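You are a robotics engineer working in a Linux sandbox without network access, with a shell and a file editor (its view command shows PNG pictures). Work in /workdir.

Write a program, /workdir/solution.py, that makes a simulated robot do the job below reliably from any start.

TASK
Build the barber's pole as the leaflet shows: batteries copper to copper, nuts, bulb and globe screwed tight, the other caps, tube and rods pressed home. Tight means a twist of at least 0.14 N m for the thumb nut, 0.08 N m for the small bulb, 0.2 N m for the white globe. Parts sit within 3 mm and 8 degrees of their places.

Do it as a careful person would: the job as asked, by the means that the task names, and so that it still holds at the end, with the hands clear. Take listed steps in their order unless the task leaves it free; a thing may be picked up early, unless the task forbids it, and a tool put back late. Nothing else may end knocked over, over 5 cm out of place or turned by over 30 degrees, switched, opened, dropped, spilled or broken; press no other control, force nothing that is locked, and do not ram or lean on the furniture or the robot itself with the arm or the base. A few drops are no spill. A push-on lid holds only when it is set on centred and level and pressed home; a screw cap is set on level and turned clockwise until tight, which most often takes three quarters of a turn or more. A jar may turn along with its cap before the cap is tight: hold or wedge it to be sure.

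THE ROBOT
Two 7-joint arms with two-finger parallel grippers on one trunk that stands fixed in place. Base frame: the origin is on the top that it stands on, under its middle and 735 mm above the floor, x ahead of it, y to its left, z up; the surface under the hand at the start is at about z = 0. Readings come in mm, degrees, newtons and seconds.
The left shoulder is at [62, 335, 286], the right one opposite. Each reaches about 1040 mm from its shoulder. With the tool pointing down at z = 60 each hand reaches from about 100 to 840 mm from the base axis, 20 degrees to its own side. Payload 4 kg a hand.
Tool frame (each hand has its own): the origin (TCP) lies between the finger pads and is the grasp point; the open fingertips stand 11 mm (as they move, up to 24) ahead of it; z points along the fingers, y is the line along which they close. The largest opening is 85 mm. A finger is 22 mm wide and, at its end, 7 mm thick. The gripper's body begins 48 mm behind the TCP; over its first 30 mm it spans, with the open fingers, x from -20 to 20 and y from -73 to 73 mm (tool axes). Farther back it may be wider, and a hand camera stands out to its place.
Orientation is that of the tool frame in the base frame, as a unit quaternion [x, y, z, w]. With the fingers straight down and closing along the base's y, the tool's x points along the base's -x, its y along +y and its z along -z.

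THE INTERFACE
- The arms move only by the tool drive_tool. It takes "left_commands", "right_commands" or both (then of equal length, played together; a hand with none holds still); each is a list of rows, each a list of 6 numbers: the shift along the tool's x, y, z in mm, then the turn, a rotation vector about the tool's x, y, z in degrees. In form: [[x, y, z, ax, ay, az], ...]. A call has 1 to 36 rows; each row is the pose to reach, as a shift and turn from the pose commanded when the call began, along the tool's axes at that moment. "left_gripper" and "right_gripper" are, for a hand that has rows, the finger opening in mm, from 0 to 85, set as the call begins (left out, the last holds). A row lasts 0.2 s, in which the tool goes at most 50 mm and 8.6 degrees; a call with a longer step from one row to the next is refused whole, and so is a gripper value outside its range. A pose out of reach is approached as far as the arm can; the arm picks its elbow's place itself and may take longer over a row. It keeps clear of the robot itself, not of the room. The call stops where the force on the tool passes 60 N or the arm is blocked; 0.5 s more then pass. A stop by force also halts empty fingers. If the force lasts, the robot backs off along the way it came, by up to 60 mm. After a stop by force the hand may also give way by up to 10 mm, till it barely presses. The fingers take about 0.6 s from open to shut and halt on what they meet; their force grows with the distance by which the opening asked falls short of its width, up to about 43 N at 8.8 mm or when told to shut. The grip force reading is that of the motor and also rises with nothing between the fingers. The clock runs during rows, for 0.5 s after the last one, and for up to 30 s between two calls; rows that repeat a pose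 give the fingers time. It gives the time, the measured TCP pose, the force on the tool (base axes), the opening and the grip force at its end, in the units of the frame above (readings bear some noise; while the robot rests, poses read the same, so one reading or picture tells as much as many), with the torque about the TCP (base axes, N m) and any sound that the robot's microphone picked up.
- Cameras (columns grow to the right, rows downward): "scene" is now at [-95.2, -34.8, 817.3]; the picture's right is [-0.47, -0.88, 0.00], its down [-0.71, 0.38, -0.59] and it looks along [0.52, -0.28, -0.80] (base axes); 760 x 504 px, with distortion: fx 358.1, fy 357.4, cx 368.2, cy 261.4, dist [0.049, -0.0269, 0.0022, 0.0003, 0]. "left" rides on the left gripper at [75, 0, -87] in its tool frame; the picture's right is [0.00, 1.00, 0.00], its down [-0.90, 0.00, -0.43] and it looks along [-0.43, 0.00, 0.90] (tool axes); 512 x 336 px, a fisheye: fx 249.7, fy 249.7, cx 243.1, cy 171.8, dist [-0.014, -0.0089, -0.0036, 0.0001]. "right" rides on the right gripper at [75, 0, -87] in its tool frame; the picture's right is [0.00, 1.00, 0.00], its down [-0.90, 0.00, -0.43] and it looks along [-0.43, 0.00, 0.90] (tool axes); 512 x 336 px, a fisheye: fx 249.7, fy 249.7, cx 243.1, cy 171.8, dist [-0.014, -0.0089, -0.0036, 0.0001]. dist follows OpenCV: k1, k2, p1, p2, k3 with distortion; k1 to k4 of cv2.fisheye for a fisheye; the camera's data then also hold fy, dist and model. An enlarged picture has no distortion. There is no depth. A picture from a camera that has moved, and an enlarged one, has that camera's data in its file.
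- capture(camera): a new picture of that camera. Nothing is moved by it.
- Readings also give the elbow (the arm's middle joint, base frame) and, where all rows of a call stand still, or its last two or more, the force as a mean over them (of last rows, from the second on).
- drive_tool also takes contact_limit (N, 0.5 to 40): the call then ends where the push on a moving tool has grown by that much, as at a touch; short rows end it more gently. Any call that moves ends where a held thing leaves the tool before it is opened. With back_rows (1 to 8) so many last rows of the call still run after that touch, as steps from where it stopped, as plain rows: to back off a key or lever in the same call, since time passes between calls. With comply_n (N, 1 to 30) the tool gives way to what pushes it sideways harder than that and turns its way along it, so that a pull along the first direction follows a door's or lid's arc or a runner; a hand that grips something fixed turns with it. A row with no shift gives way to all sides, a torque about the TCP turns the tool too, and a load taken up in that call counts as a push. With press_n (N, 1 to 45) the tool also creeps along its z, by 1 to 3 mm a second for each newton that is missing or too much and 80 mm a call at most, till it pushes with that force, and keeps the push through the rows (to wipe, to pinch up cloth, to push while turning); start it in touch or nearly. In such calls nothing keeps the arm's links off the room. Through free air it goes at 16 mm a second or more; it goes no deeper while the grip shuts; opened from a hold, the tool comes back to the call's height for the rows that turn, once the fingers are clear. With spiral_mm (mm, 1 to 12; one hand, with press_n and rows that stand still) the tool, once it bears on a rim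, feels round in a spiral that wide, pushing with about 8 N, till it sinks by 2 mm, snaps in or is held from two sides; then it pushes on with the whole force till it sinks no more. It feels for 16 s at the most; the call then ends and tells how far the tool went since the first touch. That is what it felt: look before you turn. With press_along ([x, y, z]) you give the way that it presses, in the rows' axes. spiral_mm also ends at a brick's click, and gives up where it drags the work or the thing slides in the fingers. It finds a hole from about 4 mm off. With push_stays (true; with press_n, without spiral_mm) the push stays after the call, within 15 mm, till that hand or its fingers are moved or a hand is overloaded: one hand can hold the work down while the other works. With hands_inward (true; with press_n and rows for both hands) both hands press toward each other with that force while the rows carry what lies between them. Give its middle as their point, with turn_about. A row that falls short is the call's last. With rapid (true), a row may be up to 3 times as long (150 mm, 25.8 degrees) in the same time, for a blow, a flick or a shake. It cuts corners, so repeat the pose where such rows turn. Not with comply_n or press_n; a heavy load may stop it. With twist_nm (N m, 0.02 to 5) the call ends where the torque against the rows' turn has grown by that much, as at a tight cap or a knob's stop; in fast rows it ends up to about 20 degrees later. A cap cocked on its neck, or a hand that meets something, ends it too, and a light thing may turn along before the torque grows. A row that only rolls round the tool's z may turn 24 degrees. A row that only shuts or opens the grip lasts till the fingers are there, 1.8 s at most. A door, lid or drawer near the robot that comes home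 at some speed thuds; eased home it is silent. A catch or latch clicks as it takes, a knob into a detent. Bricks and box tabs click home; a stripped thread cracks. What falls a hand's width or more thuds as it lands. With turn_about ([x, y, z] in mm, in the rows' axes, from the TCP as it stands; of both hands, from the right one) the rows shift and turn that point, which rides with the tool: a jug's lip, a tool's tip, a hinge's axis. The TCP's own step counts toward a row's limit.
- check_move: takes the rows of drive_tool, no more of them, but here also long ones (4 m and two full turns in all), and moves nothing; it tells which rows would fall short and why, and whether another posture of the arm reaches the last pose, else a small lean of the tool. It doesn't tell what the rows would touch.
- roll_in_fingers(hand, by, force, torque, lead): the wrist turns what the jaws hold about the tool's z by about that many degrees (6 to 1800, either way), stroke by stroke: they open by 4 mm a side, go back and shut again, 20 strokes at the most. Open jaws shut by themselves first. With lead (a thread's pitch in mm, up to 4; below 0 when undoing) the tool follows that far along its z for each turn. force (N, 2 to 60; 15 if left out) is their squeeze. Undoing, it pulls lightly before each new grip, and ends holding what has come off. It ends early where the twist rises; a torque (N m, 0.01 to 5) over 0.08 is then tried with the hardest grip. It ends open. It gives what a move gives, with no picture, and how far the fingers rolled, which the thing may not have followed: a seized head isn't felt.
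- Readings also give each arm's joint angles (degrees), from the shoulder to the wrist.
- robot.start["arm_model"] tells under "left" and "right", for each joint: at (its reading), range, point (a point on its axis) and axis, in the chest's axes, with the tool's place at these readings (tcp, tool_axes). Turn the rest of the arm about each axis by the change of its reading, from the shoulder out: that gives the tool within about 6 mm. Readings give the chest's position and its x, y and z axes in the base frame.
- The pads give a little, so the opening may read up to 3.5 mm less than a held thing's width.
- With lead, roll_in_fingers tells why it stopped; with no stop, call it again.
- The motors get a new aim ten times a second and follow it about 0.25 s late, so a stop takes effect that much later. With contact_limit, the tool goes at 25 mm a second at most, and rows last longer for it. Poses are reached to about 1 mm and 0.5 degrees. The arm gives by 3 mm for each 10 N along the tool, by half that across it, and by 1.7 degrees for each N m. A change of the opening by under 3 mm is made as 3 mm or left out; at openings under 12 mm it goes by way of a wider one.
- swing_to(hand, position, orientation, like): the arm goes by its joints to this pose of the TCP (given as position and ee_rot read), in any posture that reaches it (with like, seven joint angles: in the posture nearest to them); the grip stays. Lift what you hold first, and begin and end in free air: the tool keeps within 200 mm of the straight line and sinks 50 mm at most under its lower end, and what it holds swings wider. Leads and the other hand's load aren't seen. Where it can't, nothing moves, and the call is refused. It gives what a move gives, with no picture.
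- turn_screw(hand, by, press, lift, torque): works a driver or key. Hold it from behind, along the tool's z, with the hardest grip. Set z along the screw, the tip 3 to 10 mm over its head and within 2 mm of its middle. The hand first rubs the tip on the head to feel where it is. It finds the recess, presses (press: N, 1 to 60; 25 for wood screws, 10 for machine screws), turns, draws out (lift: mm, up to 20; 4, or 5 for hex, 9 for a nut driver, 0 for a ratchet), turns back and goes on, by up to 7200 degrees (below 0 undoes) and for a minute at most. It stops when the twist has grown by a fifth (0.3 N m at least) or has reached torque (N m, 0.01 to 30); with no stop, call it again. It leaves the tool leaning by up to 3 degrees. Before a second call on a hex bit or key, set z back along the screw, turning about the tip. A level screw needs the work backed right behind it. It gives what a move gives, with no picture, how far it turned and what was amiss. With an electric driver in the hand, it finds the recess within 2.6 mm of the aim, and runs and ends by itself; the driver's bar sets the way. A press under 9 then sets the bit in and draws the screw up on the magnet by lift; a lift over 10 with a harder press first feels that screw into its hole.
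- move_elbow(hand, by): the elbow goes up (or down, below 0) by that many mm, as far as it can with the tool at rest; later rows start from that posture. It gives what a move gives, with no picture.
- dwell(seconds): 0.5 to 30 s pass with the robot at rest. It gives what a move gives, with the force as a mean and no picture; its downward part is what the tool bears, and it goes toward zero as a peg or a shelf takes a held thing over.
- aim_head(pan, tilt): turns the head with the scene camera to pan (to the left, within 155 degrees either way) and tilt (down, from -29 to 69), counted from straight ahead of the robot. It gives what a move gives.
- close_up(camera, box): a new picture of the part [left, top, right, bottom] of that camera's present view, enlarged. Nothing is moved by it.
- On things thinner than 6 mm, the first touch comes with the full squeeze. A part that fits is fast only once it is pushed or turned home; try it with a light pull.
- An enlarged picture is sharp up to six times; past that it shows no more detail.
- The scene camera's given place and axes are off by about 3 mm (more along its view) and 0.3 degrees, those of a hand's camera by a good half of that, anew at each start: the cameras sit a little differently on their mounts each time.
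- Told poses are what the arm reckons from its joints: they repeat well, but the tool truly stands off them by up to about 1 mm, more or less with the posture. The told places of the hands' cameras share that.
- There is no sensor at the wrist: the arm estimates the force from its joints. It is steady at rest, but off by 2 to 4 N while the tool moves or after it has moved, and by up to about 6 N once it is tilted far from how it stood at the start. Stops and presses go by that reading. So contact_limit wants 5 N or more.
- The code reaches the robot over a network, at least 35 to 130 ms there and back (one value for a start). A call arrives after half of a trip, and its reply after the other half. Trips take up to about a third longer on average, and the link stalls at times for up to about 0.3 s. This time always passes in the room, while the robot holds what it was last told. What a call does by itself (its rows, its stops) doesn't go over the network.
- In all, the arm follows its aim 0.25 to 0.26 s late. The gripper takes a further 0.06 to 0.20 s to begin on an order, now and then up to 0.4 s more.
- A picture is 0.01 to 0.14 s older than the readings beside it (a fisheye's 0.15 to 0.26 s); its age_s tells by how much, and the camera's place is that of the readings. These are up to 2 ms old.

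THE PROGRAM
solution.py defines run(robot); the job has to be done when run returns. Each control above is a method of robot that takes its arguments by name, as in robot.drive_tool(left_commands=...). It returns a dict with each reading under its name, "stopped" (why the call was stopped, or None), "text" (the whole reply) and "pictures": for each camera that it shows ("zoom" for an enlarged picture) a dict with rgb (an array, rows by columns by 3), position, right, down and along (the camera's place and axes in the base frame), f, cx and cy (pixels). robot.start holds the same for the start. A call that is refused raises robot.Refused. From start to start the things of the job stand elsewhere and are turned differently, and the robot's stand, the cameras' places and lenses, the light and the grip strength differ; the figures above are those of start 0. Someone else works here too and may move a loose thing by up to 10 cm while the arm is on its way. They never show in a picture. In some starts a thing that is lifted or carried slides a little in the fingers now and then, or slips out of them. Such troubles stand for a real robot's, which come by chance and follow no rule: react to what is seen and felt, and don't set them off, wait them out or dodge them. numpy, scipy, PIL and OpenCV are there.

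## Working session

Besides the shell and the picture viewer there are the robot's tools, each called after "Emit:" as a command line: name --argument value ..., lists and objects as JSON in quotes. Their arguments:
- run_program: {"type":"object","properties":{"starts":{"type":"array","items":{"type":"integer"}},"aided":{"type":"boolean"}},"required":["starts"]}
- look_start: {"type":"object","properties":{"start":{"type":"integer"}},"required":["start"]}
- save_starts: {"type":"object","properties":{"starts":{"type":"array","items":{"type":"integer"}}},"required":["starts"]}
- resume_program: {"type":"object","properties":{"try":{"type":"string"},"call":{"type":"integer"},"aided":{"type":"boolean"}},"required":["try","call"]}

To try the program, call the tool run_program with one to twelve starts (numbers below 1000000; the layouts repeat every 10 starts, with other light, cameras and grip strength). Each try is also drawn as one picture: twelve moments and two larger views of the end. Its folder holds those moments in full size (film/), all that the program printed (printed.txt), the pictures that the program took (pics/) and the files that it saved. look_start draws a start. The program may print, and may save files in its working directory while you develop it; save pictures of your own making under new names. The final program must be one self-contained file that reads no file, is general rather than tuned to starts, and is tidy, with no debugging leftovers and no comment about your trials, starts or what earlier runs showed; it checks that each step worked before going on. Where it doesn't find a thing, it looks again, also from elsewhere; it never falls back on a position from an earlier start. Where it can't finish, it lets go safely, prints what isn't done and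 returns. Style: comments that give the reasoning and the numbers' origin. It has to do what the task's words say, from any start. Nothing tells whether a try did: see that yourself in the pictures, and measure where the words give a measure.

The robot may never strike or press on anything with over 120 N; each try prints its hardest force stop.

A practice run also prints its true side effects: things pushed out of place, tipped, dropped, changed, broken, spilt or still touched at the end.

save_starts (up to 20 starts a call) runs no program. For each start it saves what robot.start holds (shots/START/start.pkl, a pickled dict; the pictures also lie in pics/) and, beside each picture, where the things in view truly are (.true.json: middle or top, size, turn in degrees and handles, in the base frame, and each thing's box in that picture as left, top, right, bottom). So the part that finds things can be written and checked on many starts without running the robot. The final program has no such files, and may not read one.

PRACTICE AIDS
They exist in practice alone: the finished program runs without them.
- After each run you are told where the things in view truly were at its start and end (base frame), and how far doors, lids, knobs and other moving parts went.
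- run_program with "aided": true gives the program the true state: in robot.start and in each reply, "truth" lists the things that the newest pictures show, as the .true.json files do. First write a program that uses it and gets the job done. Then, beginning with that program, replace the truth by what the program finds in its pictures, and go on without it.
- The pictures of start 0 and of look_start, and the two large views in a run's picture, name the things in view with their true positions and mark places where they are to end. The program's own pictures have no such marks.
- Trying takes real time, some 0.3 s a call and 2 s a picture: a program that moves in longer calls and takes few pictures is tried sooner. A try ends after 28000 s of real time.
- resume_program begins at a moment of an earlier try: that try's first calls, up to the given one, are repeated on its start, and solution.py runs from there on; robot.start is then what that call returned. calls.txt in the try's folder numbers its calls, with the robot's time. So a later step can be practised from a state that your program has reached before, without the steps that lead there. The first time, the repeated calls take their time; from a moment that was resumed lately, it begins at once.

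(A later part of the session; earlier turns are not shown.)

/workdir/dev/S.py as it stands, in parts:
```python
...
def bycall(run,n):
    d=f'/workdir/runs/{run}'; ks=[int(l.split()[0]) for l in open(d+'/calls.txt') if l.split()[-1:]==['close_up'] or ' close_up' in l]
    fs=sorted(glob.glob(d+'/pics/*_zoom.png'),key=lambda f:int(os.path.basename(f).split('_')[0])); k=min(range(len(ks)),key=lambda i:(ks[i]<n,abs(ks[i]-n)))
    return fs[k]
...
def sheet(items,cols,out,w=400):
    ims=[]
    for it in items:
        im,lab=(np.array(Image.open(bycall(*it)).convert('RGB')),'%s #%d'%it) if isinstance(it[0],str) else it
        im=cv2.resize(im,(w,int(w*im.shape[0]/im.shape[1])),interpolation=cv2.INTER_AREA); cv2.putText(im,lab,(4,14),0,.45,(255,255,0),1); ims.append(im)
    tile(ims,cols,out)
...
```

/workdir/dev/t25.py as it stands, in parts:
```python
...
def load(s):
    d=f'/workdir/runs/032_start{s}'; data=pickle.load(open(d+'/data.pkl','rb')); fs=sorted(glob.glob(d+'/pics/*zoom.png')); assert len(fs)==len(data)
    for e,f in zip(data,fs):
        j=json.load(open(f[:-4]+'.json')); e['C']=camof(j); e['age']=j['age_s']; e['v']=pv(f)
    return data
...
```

```bash
cd /workdir; cat src/j_build.py
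```

```text
# ----------------------------------------------------------------------------- building

# Where a part is tried, from its measured place.  That is off by up to 1.6 mm, and the tightest fit
# takes a part from 0.5 mm off: three ever wider sunflower patterns with a point to each square mm.
PECKS = [(0.6 * math.sqrt(n) * math.cos(2.4 * k), 0.6 * math.sqrt(n) * math.sin(2.4 * k))
         for k, n in enumerate([*range(7), *range(13), *range(20)])]


class Misfit(Trouble):
    """The part does not fit as it should."""


class Builder(Handler):
    """Puts each part in its place."""

    def over(self, thing, goal):
        """How high the thing in the hand still stands over its goal."""
        return (self.arm.pose @ thing.held)[2, 3] - goal[2, 3]

    def steer(self, rod, seat, goal):
        """A rod pivots in the fingers, and half a degree puts its end beside the socket.  From
        14 mm up, its end shows well against the socket's dark bore.  Returns the socket's pose."""
        arm, grip = self.arm, HOLDS[ROD].tips + 12
        for _ in range(4):
            tool = arm.pose
            view = self.eyes.picture(carry(goal, [0, 0, seat.rim]), 25)
            pose = tool @ rod.held
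            goal, clear = fit(view, [post(8.3, 0, 9.5, bore=5.2)], goal, x=4, y=4,
                              screens=[post(5.8, 0, 160).moved(inv(goal) @ pose)])
            # The near edge of the bore looks like the rod's end: search short of it first.
            tries = [fit(view, [post(5, 0, 6)], tool @ shift(x=x) @ rod.held, frame=tool, screens=[post(5.8, 5, 160)], x=reach, y=3)
                     for x, reach in ((-2.5, 5.5), (6, 3))]
            end, score = tries[0] if tries[0][1] > 0.4 else max(tries, key=lambda entry: entry[1])
            x, y, _ = (inv(pose) @ end)[:3, 3]
            log(' steer %.2f %.2f' % (clear, score), (inv(tool) @ end - rod.held)[:2, 3].round(1), (end - goal)[:2, 3].round(1))
            if min(clear, score) < 0.25:
                raise Trouble("the rod's end or its socket does not show")
            rod.held = rod.held @ shift(z=grip) @ turn(math.degrees(y / grip), math.degrees(-x / grip)) @ shift(z=-grip)
            arm.aim = tool
            if apart(end, goal) < 2 and math.hypot(x, y) < 1.5:
                break
            self.move(shift(z=seat.rim + 14) @ goal @ inv(rod.held), settle=True)
        return goal

    def press(self, force, rows=6, **options):
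        return self.after(self.arm.play([self.arm.aim] * rows, **self.arm.pushing(force), **options))

    def check_work(self, seat):
        """Looks past the part in the hand whether the work still stands where it was measured."""
        base = self.base_of(seat)
        view = self.eyes.picture(carry(base.pose, [0, 0, base.part.level]), base.part.radius + 12)
        pose, score = fit(view, base.part.bodies, base.pose, screens=self.screens(base.pose, base), x=5, y=5)
        log(' work %.2f' % score, (pose - base.pose)[:2, 3].round(1))
        if score < 0.25 or apart(pose, base.pose) > 3:
            raise Trouble("the work has been moved")

    def set_on(self, thing, seat, goal):
        """Brings the thing over its goal and lowers it till it bears there.  If it comes to stand on
        the rim, it feels its way in; where that would bend the work or shift the thing in the
        fingers, it is set down again all round the place instead.  Returns the goal."""
        if thing.part is not COVER:     # the cover hides it all
            self.check_work(seat)
        for count, (x, y) in enumerate(PECKS[:3 if seat.feels else 5 if thing.part is ROD else None]):
            if count < 2:
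                self.mind_slide(thing)
            if thing.part is ROD:
                if self.over(thing, goal) < seat.rim + 10:
                    self.move(shift(z=seat.rim + 14) @ goal @ inv(thing.held), step=15, settle=True)
                goal = self.steer(thing, seat, goal)
            tool = goal @ shift(x, y) @ inv(thing.held)
            if self.over(thing, goal) > seat.clear + 8 > seat.rim + 8:
                self.move(shift(z=seat.clear + 5) @ tool, shift(z=seat.rim + 5) @ tool, step=5, contact_limit=8)
            elif self.over(thing, goal) > seat.rim + 8:
                self.move(shift(z=seat.rim + 5) @ tool, step=5, contact_limit=8)
            else:
                self.move(shift(z=seat.rim + 4 - self.over(thing, goal)) @ self.arm.aim, shift(z=seat.rim + 4) @ tool)
            self.move(shift(z=seat.rests - 2.5) @ tool, step=2, contact_limit=6)
            rep(self.arm, thing.held, goal, 'touch')
            for _ in range(2 * seat.feels):
                if self.over(thing, goal) > seat.rests + 2.5:
                    self.press(10, rows=3, spiral_mm=4)
                    rep(self.arm, thing.held, goal, 'spiral')
            if thing.part is NUT and thing.fallen and self.over(thing, goal) < seat.rests - 2.2:
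                raise Misfit(f"{thing} slides over the thread")
            if self.over(thing, goal) < seat.rests + 2.5:
                return goal
            self.ease()
            if thing.part is ROD and self.over(thing, goal) > seat.rim + 3:     # it hangs lower than it looked
                longer = shift(z=seat.rim - self.over(thing, goal))
                log(' LONGER %.1f' % longer[2, 3])
                thing.held, thing.seen = thing.held @ longer, thing.seen @ longer
        raise Misfit(f"{thing} does not go into its place")

    def loose(self):
        """How many push fits have popped out and not snapped in again."""
        return sum(thing.seated for thing in self.things if thing.kind in PUSH_FITS) + self.arm.pops - self.arm.snaps

    def push_home(self, thing, snaps):
        """Push fits take up to 24 N, and the force reads up to 6 N off.  A cocked part can stand just
        as low as one that is home, so it counts only once more than so many snaps have been heard."""
        for force in (16, 24, 32):
            self.press(force)
            rep(self.arm, thing.held, thing.homes[-1], 'press%d' % force)
            self.ease()     # it may pop out again as the arm straightens
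            if self.arm.snaps > snaps and self.loose() < 0:
                return
        if self.arm.snaps == snaps:
            raise Misfit(f"{thing} does not snap in")

    def press_on(self, spot, yaw):
        """Pushes down on a spot with the end of one of the shut fingers.  It draws back along the
        line of its push, so that the finger does not drag the plate aside as the arm straightens."""
        arm, snaps = self.arm, self.arm.snaps
        tool = upright(*spot, yaw) @ DOWN @ shift(0, 3.5, -tip_reach(0))
        self.travel(shift(z=12) @ tool, grip=0)
        self.move(shift(z=-3) @ tool, step=3, contact_limit=6)
        rep(arm, inv(tool), np.eye(4), 'on')
        for force in (18, 26):
            if arm.snaps == snaps:
                self.press(force, rows=4)
                rep(arm, inv(tool), np.eye(4), 'again%d' % force)
        way = np.array(arm.pushing(0)["press_along"])
        arm.play([arm.aim @ shift(*-back * way) for back in range(4, 21, 4)])
        self.move(shift(z=25) @ tool, step=10)

    def mend(self):
        """Presses home what has popped: the plate and the tube under it, then each rod by its tip."""
        plate = self.built(PLATE)[0].pose
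        spots = [(side, 51, 12) for side in (0, 180)] + [(side, 46 + 5 * bool(self.built(GLOBE)), 19) for side in range(45, 360, 90)]
        for side, radius, z in spots * 3:
            if self.loose() > 0:
                spot, yaw = carry(plate @ turn(z=side), [radius, 0, z]), yaw_of(plate) + side
                self.press_on(spot, min(yaw, yaw + 180, key=lambda yaw: abs(wrist_roll(upright(*spot, yaw) @ DOWN))))

    def free_rolls(self, tool, thing):
        """The widest range of the wrist's roll in which the hand touches nothing round this pose."""
        hold, points = HOLDS[thing.part], self.obstacles(thing)
        points = points[points[:, 2] > tool[2, 3] - tip_reach(hold.width)]
        boxes, rolls = hand_boxes(hold.width + 9, hold.width), range(-140, 141, 10)
        clear = [clearance([tool @ turn(z=wrist_roll(tool) - roll)], boxes, points) > 4 for roll in rolls]
        runs = [[roll for roll, _ in run] for free, run in itertools.groupby(zip(rolls, clear), lambda pair: pair[1]) if free]
        widest = max(runs, key=len, default=[0])
        if len(widest) < 5:
            raise Trouble(f"there is no room to turn {thing}")
        return widest[0], widest[-1]

    def around(self, thing, height):
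        """Sets the open hand upright round a thing that stands this high over its goal."""
        hold = HOLDS[thing.part]
        tool = upright(*thing.pose[:3, 3]) @ shift(z=hold.tips + height) @ DOWN @ shift(z=-tip_reach(hold.width))
        self.move(tool @ turn(z=wrist_roll(tool) - wrist_roll(self.arm.aim)), grip=hold.width + 9)

    def tighten_nut(self, nut, seat, afresh):
        """Turns a nut down from where it rests on its thread, till it is tight.  Returns the twist
        that it reached, as do the two other ways of tightening."""
        arm, hold = self.arm, HOLDS[NUT]
        pitch, turns, twist = seat.thread
        self.around(nut, seat.rests * afresh)
        tool = arm.pose
        low, high = self.free_rolls(tool, nut)
        log(' rolls', low, high)
        if afresh:      # long strokes with a hard grip are quick
            quick = (turns - 0.3) * 360
            strokes = math.ceil(quick / (high - low))
            for _ in range(strokes):
                arm.roll(wrist_roll(arm.pose) - (low + high + quick / strokes) / 2, grip=hold.width + 9)
                arm.roll(quick / strokes, grip=hold.shut, pitch=pitch)
            rep(arm, inv(tool) @ nut.pose, nut.pose, 'turned')
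        arm.roll(wrist_roll(arm.pose) - min(high, (low + high) / 2 + 60), grip=hold.width + 9)
        for again in range(4):
            stopped = arm.call("roll_in_fingers", hand="right", by=330, force=12, torque=twist, lead=pitch)
            rep(arm, inv(tool) @ nut.pose, nut.pose, 'roll t%.0f' % arm.now['clock'])
            # A rub can raise the twist once.  Tight is what then hardly turns on, but for the give of the pads.
            if again and stopped and "torque" in stopped and arm.now["fingers rolled"] < 25:
                return twist
        raise Misfit(f"{nut} does not come tight")

    def centre(self, thing):
        """Brings the open hand onto the plate's axis.  The rods spring out of their sockets if
        the plate is pushed aside by 1.1 mm, and the arm goes to 0.5 mm only by chance."""
        arm, plate = self.arm, self.built(PLATE)[0]
        for _ in range(4):
            view = self.eyes.picture(carry(plate.pose, [0, 0, 20]), 62)
            screens = self.screens(plate.pose, plate) + [body.moved(inv(plate.pose) @ shift(z=4) @ thing.pose)
                                                         for body in thing.part.bodies]
            pose, score = fit(view, PLATE.bodies, plate.pose, screens=screens, x=2.5, y=2.5, z=1.5, az=3)
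            x, y = (pose - arm.pose)[:2, 3]
            log('  centre %.2f' % score, '%.2f %.2f' % (x, y), (pose - plate.pose)[:3, 3].round(2), '%.1f' % wrap(yaw_of(pose) - yaw_of(plate.pose)))
            if score < 0.25 or math.hypot(x, y) < 0.5:
                return
            arm.play([shift(0.7 * x, 0.7 * y) @ arm.aim] * 4)

    @contextlib.contextmanager
    def steadied(self):
        """The left hand pinches the plate's rim between two rods.  Flat on flat, it takes the plate
        as it stands; and it comes 1 mm low, so that it bears down on the rods rather than pulls."""
        left, plate = self.left, self.built(PLATE)[0]

        def stations(side, skew):
            rim = carry(plate.pose @ turn(z=side), [48, 0, 8.5])
            heading = wrap(yaw_of(plate.pose) + side + 180 + skew)
            return [left.station_at(rim, heading, tip_reach(5) - depth) for depth in (11, -16)]

        def room(side, skew):       # to the elbow's full bend, and from the wrist to the robot's column
            wrists = [(station[1], carry(left.pose_at(station), [0, 0, -WRIST_BACK])) for station in stations(side, skew)]
            return min(min(reach - 235, 420 - reach, wrist[0] - 40, 40) for reach, wrist in wrists) - abs(skew) / 2

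        pinch, ready = stations(*max(itertools.product(range(0, 360, 90), range(-24, 25, 3)), key=lambda way: room(*way)))
        beside = ready + (12, 0, 0, 27)
        log(' steady', pinch.round(), ready.round())
        try:
            if (left.go(beside, left_gripper=26) or left.go(ready, step=20, contact_limit=10)
                    or left.go(pinch, step=5, contact_limit=8)):
                raise Trouble("the left hand was stopped on its way to the plate")
            lt(self.arm, 'at pinch', left.pose_at(pinch))
            if not 2 < left.fingers(0) < 9:
                raise Trouble("the left hand did not get hold of the plate")
            lt(self.arm, 'pinched', left.pose_at(pinch))
            yield
        finally:
            lt(self.arm, 'held', left.pose_at(pinch))
            left.fingers(26)
            lt(self.arm, 'opened', left.pose_at(pinch))
            for station, step in ((ready, 10), (beside, 30), (left.PARKED, 40)):
                left.go(station, step)

    def run_down(self, thing, seat, squeeze):
        """Runs a thing on the pole's top down its thread with a light grip, to just short of the end:
        in a long stroke the tool wanders by a millimetre, which a firm grip would pass on to the rods."""
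        arm, width = self.arm, HOLDS[thing.part].width
        pitch, turns, _ = seat.thread
        self.around(thing, seat.rests)
        quick = turns * 360 - 18
        strokes = math.ceil(quick / 250)
        for _ in range(strokes):
            arm.roll(wrist_roll(arm.pose) - quick / strokes / 2, grip=width + 9)
            self.centre(thing)
            arm.roll(quick / strokes, grip=width - squeeze, pitch=pitch)
            top(arm, 'stroke')
        arm.fingers(width + 9)

    def tighten_bulb(self, bulb, seat, afresh):
        """The lamp holder turns along at 0.05 N m.  Pressed onto the plate with 25 N it holds 0.15 N m,
        and so limits the twist to about twice what is asked.  The same turn with open fingers
        shows what the reading is off by."""
        arm, width, felt = self.arm, HOLDS[BULB].width, []
        if afresh:
            self.run_down(bulb, seat, 2.8)
        for force in (25, 25, 25, 28, 28, 28, 31, 31):
            self.around(bulb, 2.5)      # under the push, the fingers slide down the glass by as much
            arm.roll(wrist_roll(arm.pose) - 36)
            idle = arm.drag()
            arm.roll(-72)
            self.centre(bulb)
            arm.fingers(width - 10)
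            self.press(force, rows=3)
            felt.append(arm.drag(**arm.pushing(force)) - idle)
            top(arm, 'idle %.2f felt %.2f' % (idle, felt[-1]))
            self.ease()
            arm.fingers(width + 9)
            if len(felt) > 1 and np.mean(felt[-2:]) >= seat.thread[2]:
                return np.mean(felt[-2:])
        raise Trouble(f"{bulb} does not come tight")

    def tighten_globe(self, globe, seat, afresh):
        """The globe's twist rises gently over the last 20 degrees of its thread.  Past the end, each
        stroke turns the plate by nearly a degree, and at 2 degrees the rods spring out.  So it stops at
        the first stroke that holds half as much again as is wanted; a weak grip slips sooner, and
        then four strokes of 6 degrees against the twist take it to the end."""
        arm, held = self.arm, []
        if afresh:
            self.run_down(globe, seat, 4.5)
        self.around(globe, 0)
        arm.roll(wrist_roll(arm.pose) - 90)
        while wrist_roll(arm.pose) > -120:
            self.centre(globe)
            held.append(arm.wind(6 if len(held) < 8 else 8, HOLDS[GLOBE].width))
            if held[-1] >= 1.5 * seat.thread[2] or sum(twist >= seat.thread[2] for twist in held) == 4:
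                return max(held)
        raise Trouble(f"{globe} does not come tight")

    def inspect(self, thing):
        """Draws back, and looks whether the thing sits at its goal.  A push fit that has snapped in
        and has not popped out since is there, even if the work has given way under the push."""
        arm, part, goal = self.arm, thing.part, thing.pose
        self.move(backed(arm.aim, goal[2, 3] + part.height + 45), settle=True)
        view = self.eyes.picture(carry(goal, [0, 0, max(part.height - 20, part.height / 2)]), part.radius + 20)
        pose, score = fit(view, part.bodies, goal, frame=level(arm.pose), screens=self.screens(goal, thing), y=2, z=9)
        log(' inspect %.2f' % score, (pose - goal)[:3, 3].round(1), tru(arm, rep.name, goal), self.loose())
        if (score < 0.3 or pose[2, 3] > goal[2, 3] + 3.5) and (part not in PUSH_FITS or self.loose() > 0):
            thing.seated = False
            raise Trouble(f"{thing} does not sit in its place")

    def fetch(self, thing, seat):
        """Measures the seat and brings the thing over it.  Returns its goal."""
        if self.carried:
            yaw = yaw_of(thing.pose)
            goal = self.sight(seat, tilt_and_yaw(self.arm.aim)[1])
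            goal = nearest(goal, thing.part, yaw) if thing.part.period else upright(*goal[:3, 3], yaw)
        else:
            goal = self.built(seat.support)[0].pose @ seat.place
            if thing.astray:
                self.set_up(thing, goal)
            goal = nearest(goal, thing.part, yaw_of(thing.pose))
            grasp, put = self.planned(thing, goal)
            goal = nearest(self.sight(seat, tilt_and_yaw(put)[1]), thing.part, yaw_of(goal))
            self.locate(thing, tilt_and_yaw(grasp)[1])
            goal = self.take(thing, goal)
        thing.homes[1:] = [shift(z=seat.rests) @ goal]
        self.travel(shift(z=seat.clear + thing.part.room) @ goal @ inv(thing.held))
        return goal

    def mount(self, thing, seat):
        afresh = not thing.seated
        goal = self.fetch(thing, seat) if afresh else thing.pose
        with self.steadied() if seat.on_top else contextlib.nullcontext():
            if afresh:
                snaps = self.arm.snaps
                goal = self.set_on(thing, seat, goal)
                if thing.kind in PUSH_FITS:
                    self.push_home(thing, snaps)
                self.let_go(thing)
                thing.pose, thing.seated = goal, True
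            if seat.thread:
                tighten = {NUT: self.tighten_nut, BULB: self.tighten_bulb, GLOBE: self.tighten_globe}[thing.kind]
                print(f"Tightened {thing} to {tighten(thing, seat, afresh):.2f} N m.")
        self.inspect(thing)
        thing.built = True
        print(f"In place: {thing}.")
        if self.built(PLATE):
            self.mend()

    def regroup(self, thing, seat, trouble):
        """Gets the hand clear after a trouble.  A part that has fallen and then does not fit is
        taken to be upside down; any other may have shifted in the fingers, and the second time is taken anew."""
        misfit = isinstance(trouble, Misfit)
        thing.misfits += misfit
        flip = misfit and thing.fallen and thing.kind in UPSIDE_DOWN
        self.ease()
        if not self.carried:
            self.arm.fingers(max(thing.hold.open + 6, self.arm.opening))
            thing.seated = thing.seated and not flip
            thing.astray = not thing.seated
        self.after(self.arm.go(shift(z=seat.rim + 8 if self.carried else 40) @ self.arm.aim, step=20))
        thing.flipped = thing.flipped or flip
        if self.carried and (thing.flipped or thing.astray or misfit and thing.misfits == 2 and thing.kind is not ROD):
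            self.set_aside(thing)

    def step(self, seat):
        """One step of the leaflet.  A slip is no fault of the way it was tried, and counts for less."""
        thing = min((thing for thing in self.things if thing.kind is seat.part and not thing.built),
                    key=lambda thing: apart(thing.pose, self.built(FOOT)[0].pose))
        rep.name = NAMES[thing.kind]
        patience, last = 10, None
        while patience > 0 and not thing.built:
            log('==', SEATS.index(seat), thing, '#%d t%.0f' % (self.arm.robot.n, self.arm.now['clock']))
            try:
                if last:
                    self.regroup(thing, seat, last)
                self.mount(thing, seat)
            except FAULTS as trouble:
                log('TROUBLE', trouble, thing.pose[:3, 3].round(), tru(self.arm, rep.name, thing.pose))
                print(f"Trouble: {trouble}.")
                patience, last = patience - (1 if isinstance(trouble, Lost) else 3), trouble
        if not thing.built:
            raise Trouble(f"{thing} could not be put in its place")

    def get_ready(self):
        arm = self.arm
        self.left.set_out()
        arm.go(backed(arm.aim, 400))
        arm.swing(self.survey_pose(*self.SURVEY[0]))
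        self.take_stock()
        foot, cover = (next(thing for thing in self.things if thing.part is part) for part in (FOOT, COVER))
        foot.pose, foot.built = nearest(foot.pose, FOOT, yaw_of(cover.pose)), True      # the foot is the same both ways round
        self.map_table(foot)
        self.calibrate(foot)

    def withdraw(self):
        """Sets down what the hand still holds, and takes the hand away."""
        with contextlib.suppress(*FAULTS):
            self.ease()
            if self.carried:
                self.set_aside(self.carried)
        with contextlib.suppress(*FAULTS):
            self.arm.fingers(max(self.arm.opening, 40))
            self.travel(self.survey_pose(*self.SURVEY[1]))
```

```bash
cd /workdir; cat src/d_parts.py; cat dev/S.py; cat dev/fake.py | head -150
```

```text
# ----------------------------------------------------------------------------- the kit
# Shapes were measured in enlarged pictures of the parts, to about 0.3 mm.

def band(inner, outer, z):
    """Points that cover a ring."""
    return np.array([(r * math.cos(a), r * math.sin(a), z) for r in np.linspace(inner, outer, 3)
                     for a in np.linspace(0, 2 * np.pi, 20, endpoint=False)])


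def strip(x0, x1, y0, y1, z):
    return np.array([(x, y, z) for x in np.linspace(x0, x1, 8) for y in np.linspace(y0, y1, 4)])


class Part:
    """bodies: its shape, the main body first.  level: the height of its plainest outline from
    above.  patches: its colours.  period: the turn after which it looks the same (0: any).
    rest: how high it stands over the table as laid out, in the wooden rack given."""

    def __init__(self, name, bodies, level, patches, period=0, rest=0.0, rack=None, is_round=True):
        self.name, self.bodies, self.level, self.patches = name, bodies, level, patches
        self.period, self.rest, self.round = period, rest, is_round
        self.rack = rack.surface(9) - [0, 0, rest] if rack else np.zeros((0, 3))
        self.kind, self.tilt, self.lie = self, 0.0, np.eye(4)
        points, directions = seen_edges(bodies[:1] if is_round else bodies, np.array([0, 0, 2000.0]), 1.5)
        near = (abs(points[:, 2] - level) < 14) & (abs(directions[:, 2]) < 0.5)
        self.outline = points[near], directions[near]
        self.radius = np.hypot(*points[:, :2].T).max()
        self.cloud = np.vstack([body.surface(9) for body in bodies])
        self.box = self.cloud.min(axis=0), self.cloud.max(axis=0)
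        self.height = self.box[1][2]
        self.top = bodies           # what shows of it in the fingers
        self.room = 22 if self.height > 100 else 14     # left under it: a long part can slide that far and stay held
        rolls = len(bodies) == 1 and isinstance(bodies[0], Lathe) and not is_round
        self.slopes = ["ay"] if rolls else ["ax", "ay"] if self.height < 100 else []    # how it may lean on something


class Toppled(Part):
    """A part of that kind as it lies after a fall: spun about its axis, then tilted over toward x.
    Its frame is on the table, under the point of its axis that is middle from its bottom.  width:
    its width there.  grip: where on its axis it is taken to be stood up, if not there.  ribbed:
    it shows lines along its axis, which tell its heading better than its squat outline."""

    def __init__(self, kind, tilt, middle, width, colour, spin=0, grip=None, period=360, ribbed=False):
        lie = turn(y=tilt) @ turn(z=spin) @ shift(z=-middle)
        cloud = carry(lie, kind.cloud)
        axis, top = -cloud[:, 2].min(), np.ptp(cloud[:, 2])
        lie = shift(z=axis) @ lie
        if tilt == 180:
            level, period, patch = top, 0, band(0.28 * width, 0.4 * width, top)
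        else:
            level, patch = axis, strip(0.6 * cloud[:, 0].min(), 0.6 * cloud[:, 0].max(), -width / 4, width / 4, axis + 0.4 * width)
        super().__init__(kind.name, [body.moved(lie) for body in kind.bodies], level, [(colour, patch)], period, is_round=not period)
        self.kind, self.tilt, self.lie, self.width = kind, tilt, lie, width
        self.axis, self.grip = axis, carry(lie, [0, 0, grip or middle])
        self.reverse = shift(x=self.box[0][0] + self.box[1][0]) @ turn(z=180)       # end for end
        if ribbed:
            self.outline = np.vstack([self.outline[0], patch]), np.vstack([self.outline[1], np.tile([1, 0, 0], (len(patch), 1))])


STUD_X, BAY_Y, SOCKET_XY, PIN_Y, SLOT_Y = 64.0, 42.0, 32.5, 64.0, -65.0
FLOOR_Z, DECK_Z = 12.0, 32.7        # the tops of the foot's plate and of the cover
CORNERS = [(x * SOCKET_XY, y * SOCKET_XY) for x, y in ((1, 1), (-1, 1), (-1, -1), (1, -1))]

FOOT = Part("iron foot", [Lathe([(0, 0), (88, 0), (88, 10), (86, FLOOR_Z), (0, FLOOR_Z)])]
            + [Lathe([(0, 12), (7, 12), (7, 42), (3, 42), (3, 57.5), (2, 59), (0, 59)], shift(x)) for x in (-STUD_X, STUD_X)]
            + [Block((x - 1.3, y - 7, 12), (x + 1.3, y + 7, 29.5)) for x in (-27, 27) for y in (-BAY_Y, BAY_Y)],
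            12, [("dark", band(20, 80, 12))], period=180)
COVER = Part("red cover", [Lathe([(5.6, 30), (85, 0), (85, 28), (84, 31), (81, DECK_Z), (26, DECK_Z), (26, 46),
                                  (23, 46), (23, DECK_Z), (5.6, DECK_Z)])]
             + [post(8.3, DECK_Z, 42, x, y, bore=5.2) for x, y in CORNERS]
             + [post(3.8, DECK_Z - 0.1, DECK_Z + 0.1, x) for x in (-STUD_X, STUD_X)] + [post(2.1, DECK_Z, 42, 0, PIN_Y)]
             + [Block((-21.5, SLOT_Y + y - 1.15, DECK_Z), (21.5, SLOT_Y + y + 1.15, 42)) for y in (-5, 5)]
             + [Block((x - 1.5, SLOT_Y - 3.1, DECK_Z), (x + 1.5, SLOT_Y + 3.1, 42)) for x in (-20.2, 20.2)],
             DECK_Z, [("red", band(56, 78, DECK_Z))], period=360)
BATTERY = Part("battery", [Lathe([(0, -25), (12, -25), (12.9, -24), (12.9, 8.5), (13, 8.5), (13, 22.5), (12, 23.5),
                                  (3, 23.5), (3, 25), (0, 25)], shift(z=13) @ turn(y=90))], 13,
               [("blue", strip(-20, 4, -9, 9, 20)), ("copper", strip(12, 21, -9, 9, 20))], period=360,
               rest=6, rack=Block((-34, -23, 0), (34, 23, 9)), is_round=False)
MOTOR = Part("motor", [Lathe([(0, 12), (16.5, 12), (16.5, 21.5), (16, 22), (5, 22), (5, 24), (3, 24), (3, 46.5), (2, 48), (0, 48)]),
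                       Block((-19.8, -16.8, 0.6), (19.8, 16.8, 11.4))],
             22, [("grey", band(7, 14, 22))], period=180)
NUT = Part("thumb nut", [post(10.5, 0, 14, bore=3.4)], 14, [("brass gleam", band(5.5, 8.5, 14)), ("hole", band(0, 0.8, 14))])
KNOB = Part("switch cap", [Lathe([(0, 0), (9.5, 0), (9.5, 15), (8.6, 16), (0, 16)])], 15,
            [("dark", band(0, 7, 16)), ("wood", band(17, 19, 0))])
DISC = Part("drive disc", [Lathe([(0, 0), (21.5, 0), (21.5, 4), (18.6, 4), (18.6, 8), (16.6, 10),
                                  (8, 10), (8, 29), (7.3, 30), (0, 30)])], 4,
            [("dark", band(3, 16, 12))])
DRUM = Part("striped drum", [post(21.2, 0, 140, bore=19)], 140, [("white", band(19.7, 20.3, 140))])
TUBE = Part("clear tube", [post(29.4, 0, 160, bore=26.7)], 160, [("glass", band(27.8, 28.7, 160))])
ROD = Part("guard rod", [Lathe([(0, 0), (5, 0), (5, 160), (3.5, 160), (3.5, 169), (1.5, 172), (0, 172)])], 160,
           [("steel", band(1, 4, 163)), ("wood", band(10, 13, 160))], rest=6, rack=post(45, 0, 32))
ROD.top = [Lathe([(0, 150), (5, 150), *ROD.bodies[0].profile[2:]])]
TUBE.top = [post(29.4, 110, 160, bore=26.7)]        # lower down, its wall bends the view
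PLATE = Part("blue top plate", [Lathe([(0, 0), (26.5, 0), (26.5, 7), (56, 7), (56, 10.5), (55, 12), (25.5, 12),
                                       (25.5, 23.5), (18.3, 23.5), (18.3, 32.3), (13.5, 32.3), (13.5, 12), (0, 12)])]
             + [post(4.3, 11.9, 12.1, x, y) for x, y in CORNERS], 12, [("blue", band(32, 52, 12))], period=90)
HOLDER = Part("lamp holder", [Lathe([(0, 0), (13, 0), (13, 20.7), (12.8, 21), (13, 21.3), (13, 32),
                                     (12.4, 32.8), (7.1, 32.8), (7.1, 21.5), (0, 21.5)])],
              32, [("white", band(8.5, 11.5, 33))])
BULB = Part("bulb", [Lathe([(0, 0), (3.7, 0), (6.5, 3), (6.5, 13.3), (7.5, 13.3), (11.5, 20.5), (11.5, 35),
                            (10.3, 37.7), (4, 43.8), (0, 43.8)])], 33,
            [("yellow", band(1, 9, 40))], rest=3, rack=post(19, 0, 16))
GLOBE = Part("white globe", [Lathe([(0, 0), (22.7, 0)]
                                   + [(30.1 * math.cos(a), 31 + 30.1 * math.sin(a)) for a in np.radians(np.arange(-41, 86, 14))]
                                   + [(3, 61.1), (3, 67.5), (2.1, 69), (0, 69)])], 31, [("white", band(10, 22, 52))])
FINIAL = Part("brass finial", [Lathe([(0, 0), (7, 0), (7, 7.5), (5, 10.5), (8.9, 15), (8.9, 19.5), (1, 27.8), (0, 27.8)])], 19,
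              [("brass", band(1, 7, 22))])
SIGN = Part("sign", [Block((inset - 29.7, -2.5 - inset / 50, 10 + inset), (29.7 - inset, 2.5 + inset / 50, 40 - inset))
                     for inset in (0, 0.9, 2.6)] + [Block((-18, -2.4, 0), (18, 2.4, 10))],      # the board, its red border, the tab
            40, [("white", strip(-26, 26, -0.8, 0.8, 40)), ("wood", band(38, 42, 20))],
            period=180, rest=5.5, rack=Block((-30, -20, 0), (30, 20, 16)), is_round=False)
SIGN.top = SIGN.bodies[:3]

KIT = {FOOT: 1, BATTERY: 2, MOTOR: 1, COVER: 1, NUT: 2, KNOB: 1, DISC: 1, DRUM: 1, TUBE: 1, ROD: 4,
       PLATE: 1, HOLDER: 1, BULB: 1, GLOBE: 1, FINIAL: 1, SIGN: 1}

# A lying rod shows as little more than two lines, and so do the edges of the leaflet and the table.
# It is told from them by the table or the cover, which show on both its sides and beyond its ends.
LYING_ROD = Toppled(ROD, 90, 84, 10, "steel")
LYING_ROD.patches = [("steel", strip(-50, 50, -1.2, 1.2, 10))] + [
    ("wood red", np.array([(x, 11 * side, 0) for x in range(-70, 71, 5)] + [(x * side, 0, 10) for x in range(93, 101)]))
    for side in (-1, 1)]

# The ways in which parts come to rest.  The drum and the tube are stood up by their upper ends,
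# where their walls miss the palm.
TOPPLED = [
    Toppled(MOTOR, 90, 11, 39.6, "grey", spin=90), Toppled(MOTOR, 108, 11, 33.4, "grey"),
    Toppled(NUT, 90, 7, 20.7, "brass gleam", period=180, ribbed=True), Toppled(NUT, 180, 7, 20.7, "brass gleam"),
    Toppled(KNOB, 90, 8, 19.3, "dark", period=180, ribbed=True), Toppled(KNOB, 180, 8, 19.3, "dark"),
    Toppled(DISC, 118, 3, 43, "dark"),
    Toppled(DRUM, 90, 70, 42, "red white blue", grip=115, period=180),
    Toppled(TUBE, 90, 80, 58.8, "glass wood", grip=135, period=180), Toppled(TUBE, 180, 140, 58.8, "glass wood"),
    LYING_ROD,
    Toppled(HOLDER, 90, 16, 26, "white"), Toppled(HOLDER, 180, 16, 26, "white"),
    Toppled(BULB, 90, 26, 23, "yellow"),
    Toppled(FINIAL, 83, 15, 17.8, "brass"),
    Toppled(SIGN, 90, 23, 60, "white", spin=90),
]
UPSIDE_DOWN = {part.kind: part for part in TOPPLED if part.tilt == 180}


class Hold:
    """How a part is taken.  tips: the height on the part down to which the fingertips go.
    width: the part's width there.  yaws: the tool's yaws on the part (None: any).  squeeze:
    by how much the fingers are told to shut past the width (None: all the way).  aside: how
    far from the middle of the pads it lies.  along: where on the part's x axis."""

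    def __init__(self, tips, width, yaws=None, squeeze=None, spare=14.0, aside=0.0, along=0.0):
        self.tips, self.width, self.yaws, self.squeeze, self.aside, self.along = tips, width, yaws, squeeze, aside, along
        self.shut = 0.0 if squeeze is None else width - squeeze
        self.open = width + spare


HOLDS = {
    BATTERY: Hold(5, 25.8, (0, 180), spare=10),         # the other battery lies 26 mm off
    MOTOR: Hold(13, 33, (90, 270)),                     # the fingers stay clear of the batteries
    COVER: Hold(DECK_Z + 2, 52, (0, 90, 180, 270)),     # by its ring, between the sockets
    NUT: Hold(2.5, 20.5),
    KNOB: Hold(3, 19.5),
    DISC: Hold(14, 16),                                 # the fingertips stay over the cover's ring
    DRUM: Hold(108, 42, squeeze=4),                     # card
    TUBE: Hold(128, 58.8),
    ROD: Hold(133, 10, spare=10, aside=-4),             # aside, as the fingers pass close by the tube
    PLATE: Hold(14, 51, (0, 90, 180, 270)),             # by its lower boss, between the rods' tips
    HOLDER: Hold(23, 26),                               # the rest of it goes into the plate
    BULB: Hold(19, 23),
    GLOBE: Hold(19, 60, spare=16),
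    FINIAL: Hold(7, 17.8),
    SIGN: Hold(20, 60, (90, 270), spare=12),
}
HOLDS.update({part: Hold(max(part.axis - 9, 1), part.width, None if part.round else (0, 180), HOLDS[part.kind].squeeze)
              for part in TOPPLED})


def holds_of(part):
    """The usual hold, and others for a part that has rolled up to something: a long one nearer
    to its ends, a short one end to end."""
    hold, (low, high) = HOLDS[part], (corner[0] for corner in part.box)
    if part.round or not (part.tilt or part is BATTERY):
        return [hold]
    if high - low > 100:
        return [hold] + [Hold(hold.tips, hold.width, hold.yaws, hold.squeeze, along=share * high)
                         for share in (0.35, -0.35, 0.65, -0.65)]
    return [hold, Hold(hold.tips, high - low, (90, 270), spare=10, along=(low + high) / 2)]


PUSH_FITS = KNOB, DISC, TUBE, ROD, PLATE, HOLDER, FINIAL


class Seat:
    """Where a part goes: at place on its support.  rim: how high over its place it stands if it
    misses.  clear: how high it has to be brought in.  rests: how high it stands before it is
    pressed or turned.  thread: its pitch, the turns that it takes, and the twist in N m to which
    it is tightened.  marks: what the place is found by, if not by the support's own shape."""

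    def __init__(self, part, support, place, rim, clear=0.0, rests=0.0, thread=None, marks=None):
        self.part, self.support, self.place, self.thread = part, support, place, thread
        self.rim, self.clear, self.marks = rim, max(rim, clear), marks
        self.on_top = support in (PLATE, HOLDER, GLOBE)
        self.feels = part in (BATTERY, MOTOR, COVER, NUT, KNOB, DISC)
        self.rests = rests or (thread[0] * thread[1] if thread else 1.0 if part in PUSH_FITS else 0.0)


CAGE = [post(29.4, DECK_Z + 150, DECK_Z + 160, bore=26.7)] + [
    Lathe(ROD.bodies[0].profile, shift(x, y, DECK_Z)) for x, y in CORNERS]

# The leaflet's steps.  The bay at +y has its copper contact at +x, and so has a battery its copper end.
SEATS = [
    *(Seat(BATTERY, FOOT, turn(z=yaw) @ shift(0, BAY_Y, FLOOR_Z), 18) for yaw in (180, 0)),
    Seat(MOTOR, FOOT, shift(z=FLOOR_Z), 7),
    Seat(COVER, FOOT, shift(z=13.3), 17, clear=47, marks=FOOT.bodies[1:3]),
    *(Seat(NUT, FOOT, shift(x, 0, 46), 13, thread=(1.0, 6.05, 0.2), marks=[stud])
      for x, stud in zip((-STUD_X, STUD_X), FOOT.bodies[1:3])),
    Seat(KNOB, COVER, shift(0, PIN_Y, DECK_Z), 10, marks=COVER.bodies[7:8]),
    Seat(DISC, MOTOR, shift(z=39), 9, marks=MOTOR.bodies[:1]),
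    Seat(DRUM, DISC, shift(z=4), 6, clear=26, marks=DISC.bodies),
    Seat(TUBE, COVER, shift(z=DECK_Z), 14, clear=150),
    *(Seat(ROD, COVER, shift(x, y, DECK_Z), 10) for x, y in CORNERS),
    Seat(PLATE, COVER, shift(z=DECK_Z + 153), 12, clear=19, marks=CAGE),
    Seat(HOLDER, PLATE, shift(z=12), 21, rests=13),
    Seat(BULB, HOLDER, shift(z=20.5), 13, thread=(2.5, 3.0, 0.11), marks=HOLDER.bodies),
    Seat(GLOBE, PLATE, shift(z=24), 9, clear=55, thread=(3.0, 2.0, 0.23)),
    Seat(FINIAL, GLOBE, shift(z=61), 8, marks=GLOBE.bodies),
    Seat(SIGN, COVER, shift(0, SLOT_Y, DECK_Z), 10),
]
import glob,sys,pickle,json,time,os
sys.path.insert(0,'/workdir/dev')
for _f in sorted(glob.glob('/workdir/src/[a-y]_*.py')): exec(compile(open(_f).read(),_f,'exec'))
from PIL import Image
from meas import tile
TN={'iron pole foot':FOOT,'gear motor':MOTOR,'round battery':BATTERY,'red pole cover':COVER,'striped drum':DRUM,'open sign':SIGN,'thumb nut':NUT,'ribbed switch cap':KNOB,'drive disc':DISC,'clear tube':TUBE,'guard rod':ROD}
def truth(s):
    return [(TN[t['name']],np.array(t['centre']),t['yaw']) for t in json.load(open(f'/workdir/shots/{s%10}/pics/000_scene.true.json'))['things']]
def zl(f,mount=np.eye(4)):
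    return View(pickle.load(open(f,'rb'))['pictures']['zoom'],mount)
def draw(view,bodies,pose,im=None,S=1,screens=()):
    if im is None: im=cv2.resize(view.rgb,None,fx=S,fy=S,interpolation=cv2.INTER_CUBIC)
    P,D=seen_edges(bodies,carry(inv(pose),view.eye),max(3*view.pixel(pose[:3,3]),.8),list(screens)+view.fingers(pose))
    for u in view.project(carry(pose,P)): cv2.circle(im,(int(((u[0]+.5)*S-.5)*16),int(((u[1]+.5)*S-.5)*16)),10,(0,255,0),-1,cv2.LINE_AA,4)
    return im
def pv(f,mount=np.eye(4),opening=85):
    f=f[:-4] if f.endswith('.png') else f
    j=json.load(open(f+'.json')); j['rgb']=np.array(Image.open(f+'.png').convert('RGB'))
    C=shift(*j['position']); C[:3,:3]=Rotation.from_matrix(np.c_[j['right'],j['down'],j['along']]).as_matrix()
    return View(j,C@inv(CAMERA),CAMERA@mount,opening)
def bycall(run,n):
    d=f'/workdir/runs/{run}'; ks=[int(l.split()[0]) for l in open(d+'/calls.txt') if l.split()[-1:]==['close_up'] or ' close_up' in l]
    fs=sorted(glob.glob(d+'/pics/*_zoom.png'),key=lambda f:int(os.path.basename(f).split('_')[0])); k=min(range(len(ks)),key=lambda i:(ks[i]<n,abs(ks[i]-n)))
    return fs[k]
def mount_of(run):
    import re
    l=[l for l in open(glob.glob(f'/workdir/runs/{run}/**/log.txt',recursive=True)[0]) if l.startswith('mount')][0]
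    v=[float(x) for x in re.findall(r'-?\d+\.?\d*',l)]; return moving(*v[:6])
def V(run,n,opening=50): return pv(bycall(run,n),mount_of(run),opening)
def sheet(items,cols,out,w=400):
    ims=[]
    for it in items:
        im,lab=(np.array(Image.open(bycall(*it)).convert('RGB')),'%s #%d'%it) if isinstance(it[0],str) else it
        im=cv2.resize(im,(w,int(w*im.shape[0]/im.shape[1])),interpolation=cv2.INTER_AREA); cv2.putText(im,lab,(4,14),0,.45,(255,255,0),1); ims.append(im)
    tile(ims,cols,out)
def log(*a): print(*a)
from S import *
import S
G=vars(S)
LOGS=[]
def log(*a): LOGS.append(' '.join(map(str,a)))
def rep(*a): pass
def tru(*a): return ''
def snd(*a): return ""
G.update(jl=rep,top=rep,lt=rep,zoomtruth=rep,snd=snd,log=log,rep=rep,tru=tru,NAMES={p:p.name for p in KIT})
PARTS={p.name:p for p in KIT}
class Fake:
    class Refused(Exception): pass
    def __init__(s,layout):
        s.start=pickle.load(open(f'/workdir/shots/{layout}/start.pkl','rb')); s.now=dict(s.start); s.n=0
        s.T=shift(*s.now['right_position']); s.T[:3,:3]=Rotation.from_quat(s.now['right_ee_rot']).as_matrix(); s.L=shift(*s.now['left_position']); s.L[:3,:3]=Rotation.from_quat(s.now['left_ee_rot']).as_matrix(); s.w=85; s.t=0; s.b=None; s.worst={}; s.label=''; s.high=0
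    def reply(s,**k):
        s.n+=1; s.now=dict(s.now,left_position=s.L[:3,3].tolist(),left_ee_rot=Rotation.from_matrix(s.L[:3,:3]).as_quat().tolist(),right_ft_torque=[0,0,0.5*(s.w in (23,60))],right_position=s.T[:3,3].tolist(),right_ee_rot=Rotation.from_matrix(s.T[:3,:3]).as_quat().tolist(),right_grip_width=s.w,stopped=None,clock=s.t,heard='',text=''); s.now.update(k); return s.now
    def drive_tool(s,right_commands=None,left_commands=None,right_gripper=None,**k):
        if right_commands is None:
            T0=s.L; last=np.eye(4); assert len(left_commands)<=36
            for r in left_commands:
                M=moving(*r); d=inv(last)@M; last=M
                assert np.linalg.norm(d[:3,3])<=50.01 and np.linalg.norm(rotvec(d))<=8.61,d
                s.t+=.2
            s.L=T0@M; s.t+=.5
            return s.reply(left_grip_width=max(k.get('left_gripper',s.now['left_grip_width']),4.8))
        assert len(right_commands)<=36
        if right_gripper is not None:
            s.w=right_gripper
            for t in s.b.things:
                if t.part in HOLDS:
                    h=HOLDS[t.part]; pose=s.T@t.held if t.held is not None else t.pose
                    if np.linalg.norm(carry(pose,[0,0,h.tips])-carry(s.T,[0,0,tip_reach(h.width)]))<12: s.w=max(s.w,h.width)
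        last=np.eye(4); T0=s.T
        for r in right_commands:
            M=moving(*r); d=inv(last)@M; rv=rotvec(d); last=M
            assert np.linalg.norm(d[:3,3])<=50.01,d
            assert np.linalg.norm(rv)<=8.61 or (np.linalg.norm(rv[:2])<.1 and abs(rv[2])<=24),rv
            s.T=T0@M; s.t+=0.2 if 'contact_limit' not in k else max(.2,np.linalg.norm(d[:3,3])/25)
            if not reachable(s.T,0) and s.label and not 145<=abs(wrist_roll(s.T))<150: s.worst[s.label+' unreach']=1; log('    UNREACH',s.T[:3,3].round(),'roll %.0f'%wrist_roll(s.T),'span %.0f'%np.linalg.norm(carry(s.T,[0,0,-WRIST_BACK])-SHOULDER))
            if np.linalg.norm(d[:3,3])>9 and s.b.things and not os.environ.get('FAST'):
                near=[t for t in s.b.things if t.held is None and apart(t.pose,s.T)<12 and not t.built]
                P=s.b.obstacles(*near); P=P[P[:,2]>33] if s.b.carried and s.b.carried.part is ROD else P; g=s.b.gap([s.T],s.w,P); s.worst[s.label]=min(s.worst.get(s.label,99),g)
                if g<4.5: log('    TIGHT %.1f'%g,s.T[:3,3].round(),'w %.0f'%s.w,bool(s.b.carried),[t.part.name for t in s.b.things if t.held is None and t not in near and s.b.gap([s.T],s.w,carry(t.pose,t.part.cloud))<4.5])
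        s.t+=0.5
        return s.reply(heard='snap' if 'press_n' in k else '')
    def swing_to(s,hand,position,orientation,like):
        T=shift(*position); T[:3,:3]=Rotation.from_quat(orientation).as_matrix(); setattr(s,'T' if hand=='right' else 'L',T); return s.reply()
    def move_elbow(s,**k): return s.reply()
    def roll_in_fingers(s,**k): s.t+=8; return s.reply(stopped='the twist at the wrist rose to the torque asked for',**{'fingers rolled':5})
class V:
    def __init__(s,eye): s.eye=eye
def play(layout,lay):
    G.update(fit=lambda v,b,p,**k:(p,.9),fit_mount=lambda v,b,p:(CAMERA,p))
    Eyes.picture=lambda s,p,h:V((s.arm.pose@CAMERA)[:3,3])
    def search(v,part,centre,radius,rest,count=4):
        return [(0.9,upright(x,y,part.rest,w)) for n,x,y,w in lay if n==part.name and math.hypot(x-centre[0],y-centre[1])<radius]
    G['search']=search
    Arm.lift_elbow=lambda s: None
    r=Fake(layout); b=Builder(r); r.b=b; b.get_ready()
    for k,seat in enumerate(SEATS):
        r.label='%d'%k; b.step(seat)
    b.arm.pops+=12; r.label='mend'; b.mend(); r.label='out'; b.withdraw(); log(' plan 99 lean 1 end',r.T[:3,3].round())
    return r
if __name__=='__main__':
    L=json.load(open('layouts.json'))
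    for l in sys.argv[1:]:
        t=time.time(); LOGS.clear()
        try:
            r=play(int(l),L[l]); print(l,'cpu %.0f sim %.0f calls %d'%(time.time()-t,r.t,r.n),{k:round(v) for k,v in r.worst.items() if v<9})
        except Trouble as x: print(l,'TROUBLE',x)
        print('   ',' | '.join(s.strip() for s in LOGS if s.startswith((' rolls',' steady')) or (s.startswith(' plan') and (' lean 0' not in s or int(s.split()[1])>45))))
        open(f'/tmp/fake{l}.log','w').write('\n'.join(LOGS))
```

```bash
cd /workdir/dev; cat > /tmp/a.py <<'E'
from S import *
for run,a,b in (('058_start80',325,370),('058_start79',255,345)):
    d=f'/workdir/runs/{run}'; ks=[int(l.split()[0]) for l in open(d+'/calls.txt') if ' close_up' in l]
    ks=[k for k in ks if a<=k<=b][:42]
    items=[]
    for k in ks:
        f=bycall(run,k); j=json.load(open(f[:-4]+'.json')); p=np.array(j['position']); al=np.array(j['along']); g=p-al*p[2]/al[2]
        items.append((np.array(Image.open(f).convert('RGB')),'#%d %d,%d,%d>%d,%d'%(k,*p,*g[:2])))
    sheet(items,6,f'/tmp/{run}.png',w=260)
E
PYTHONPATH=.:$PYTHONPATH python /tmp/a.py
```

```text
(no output)
```

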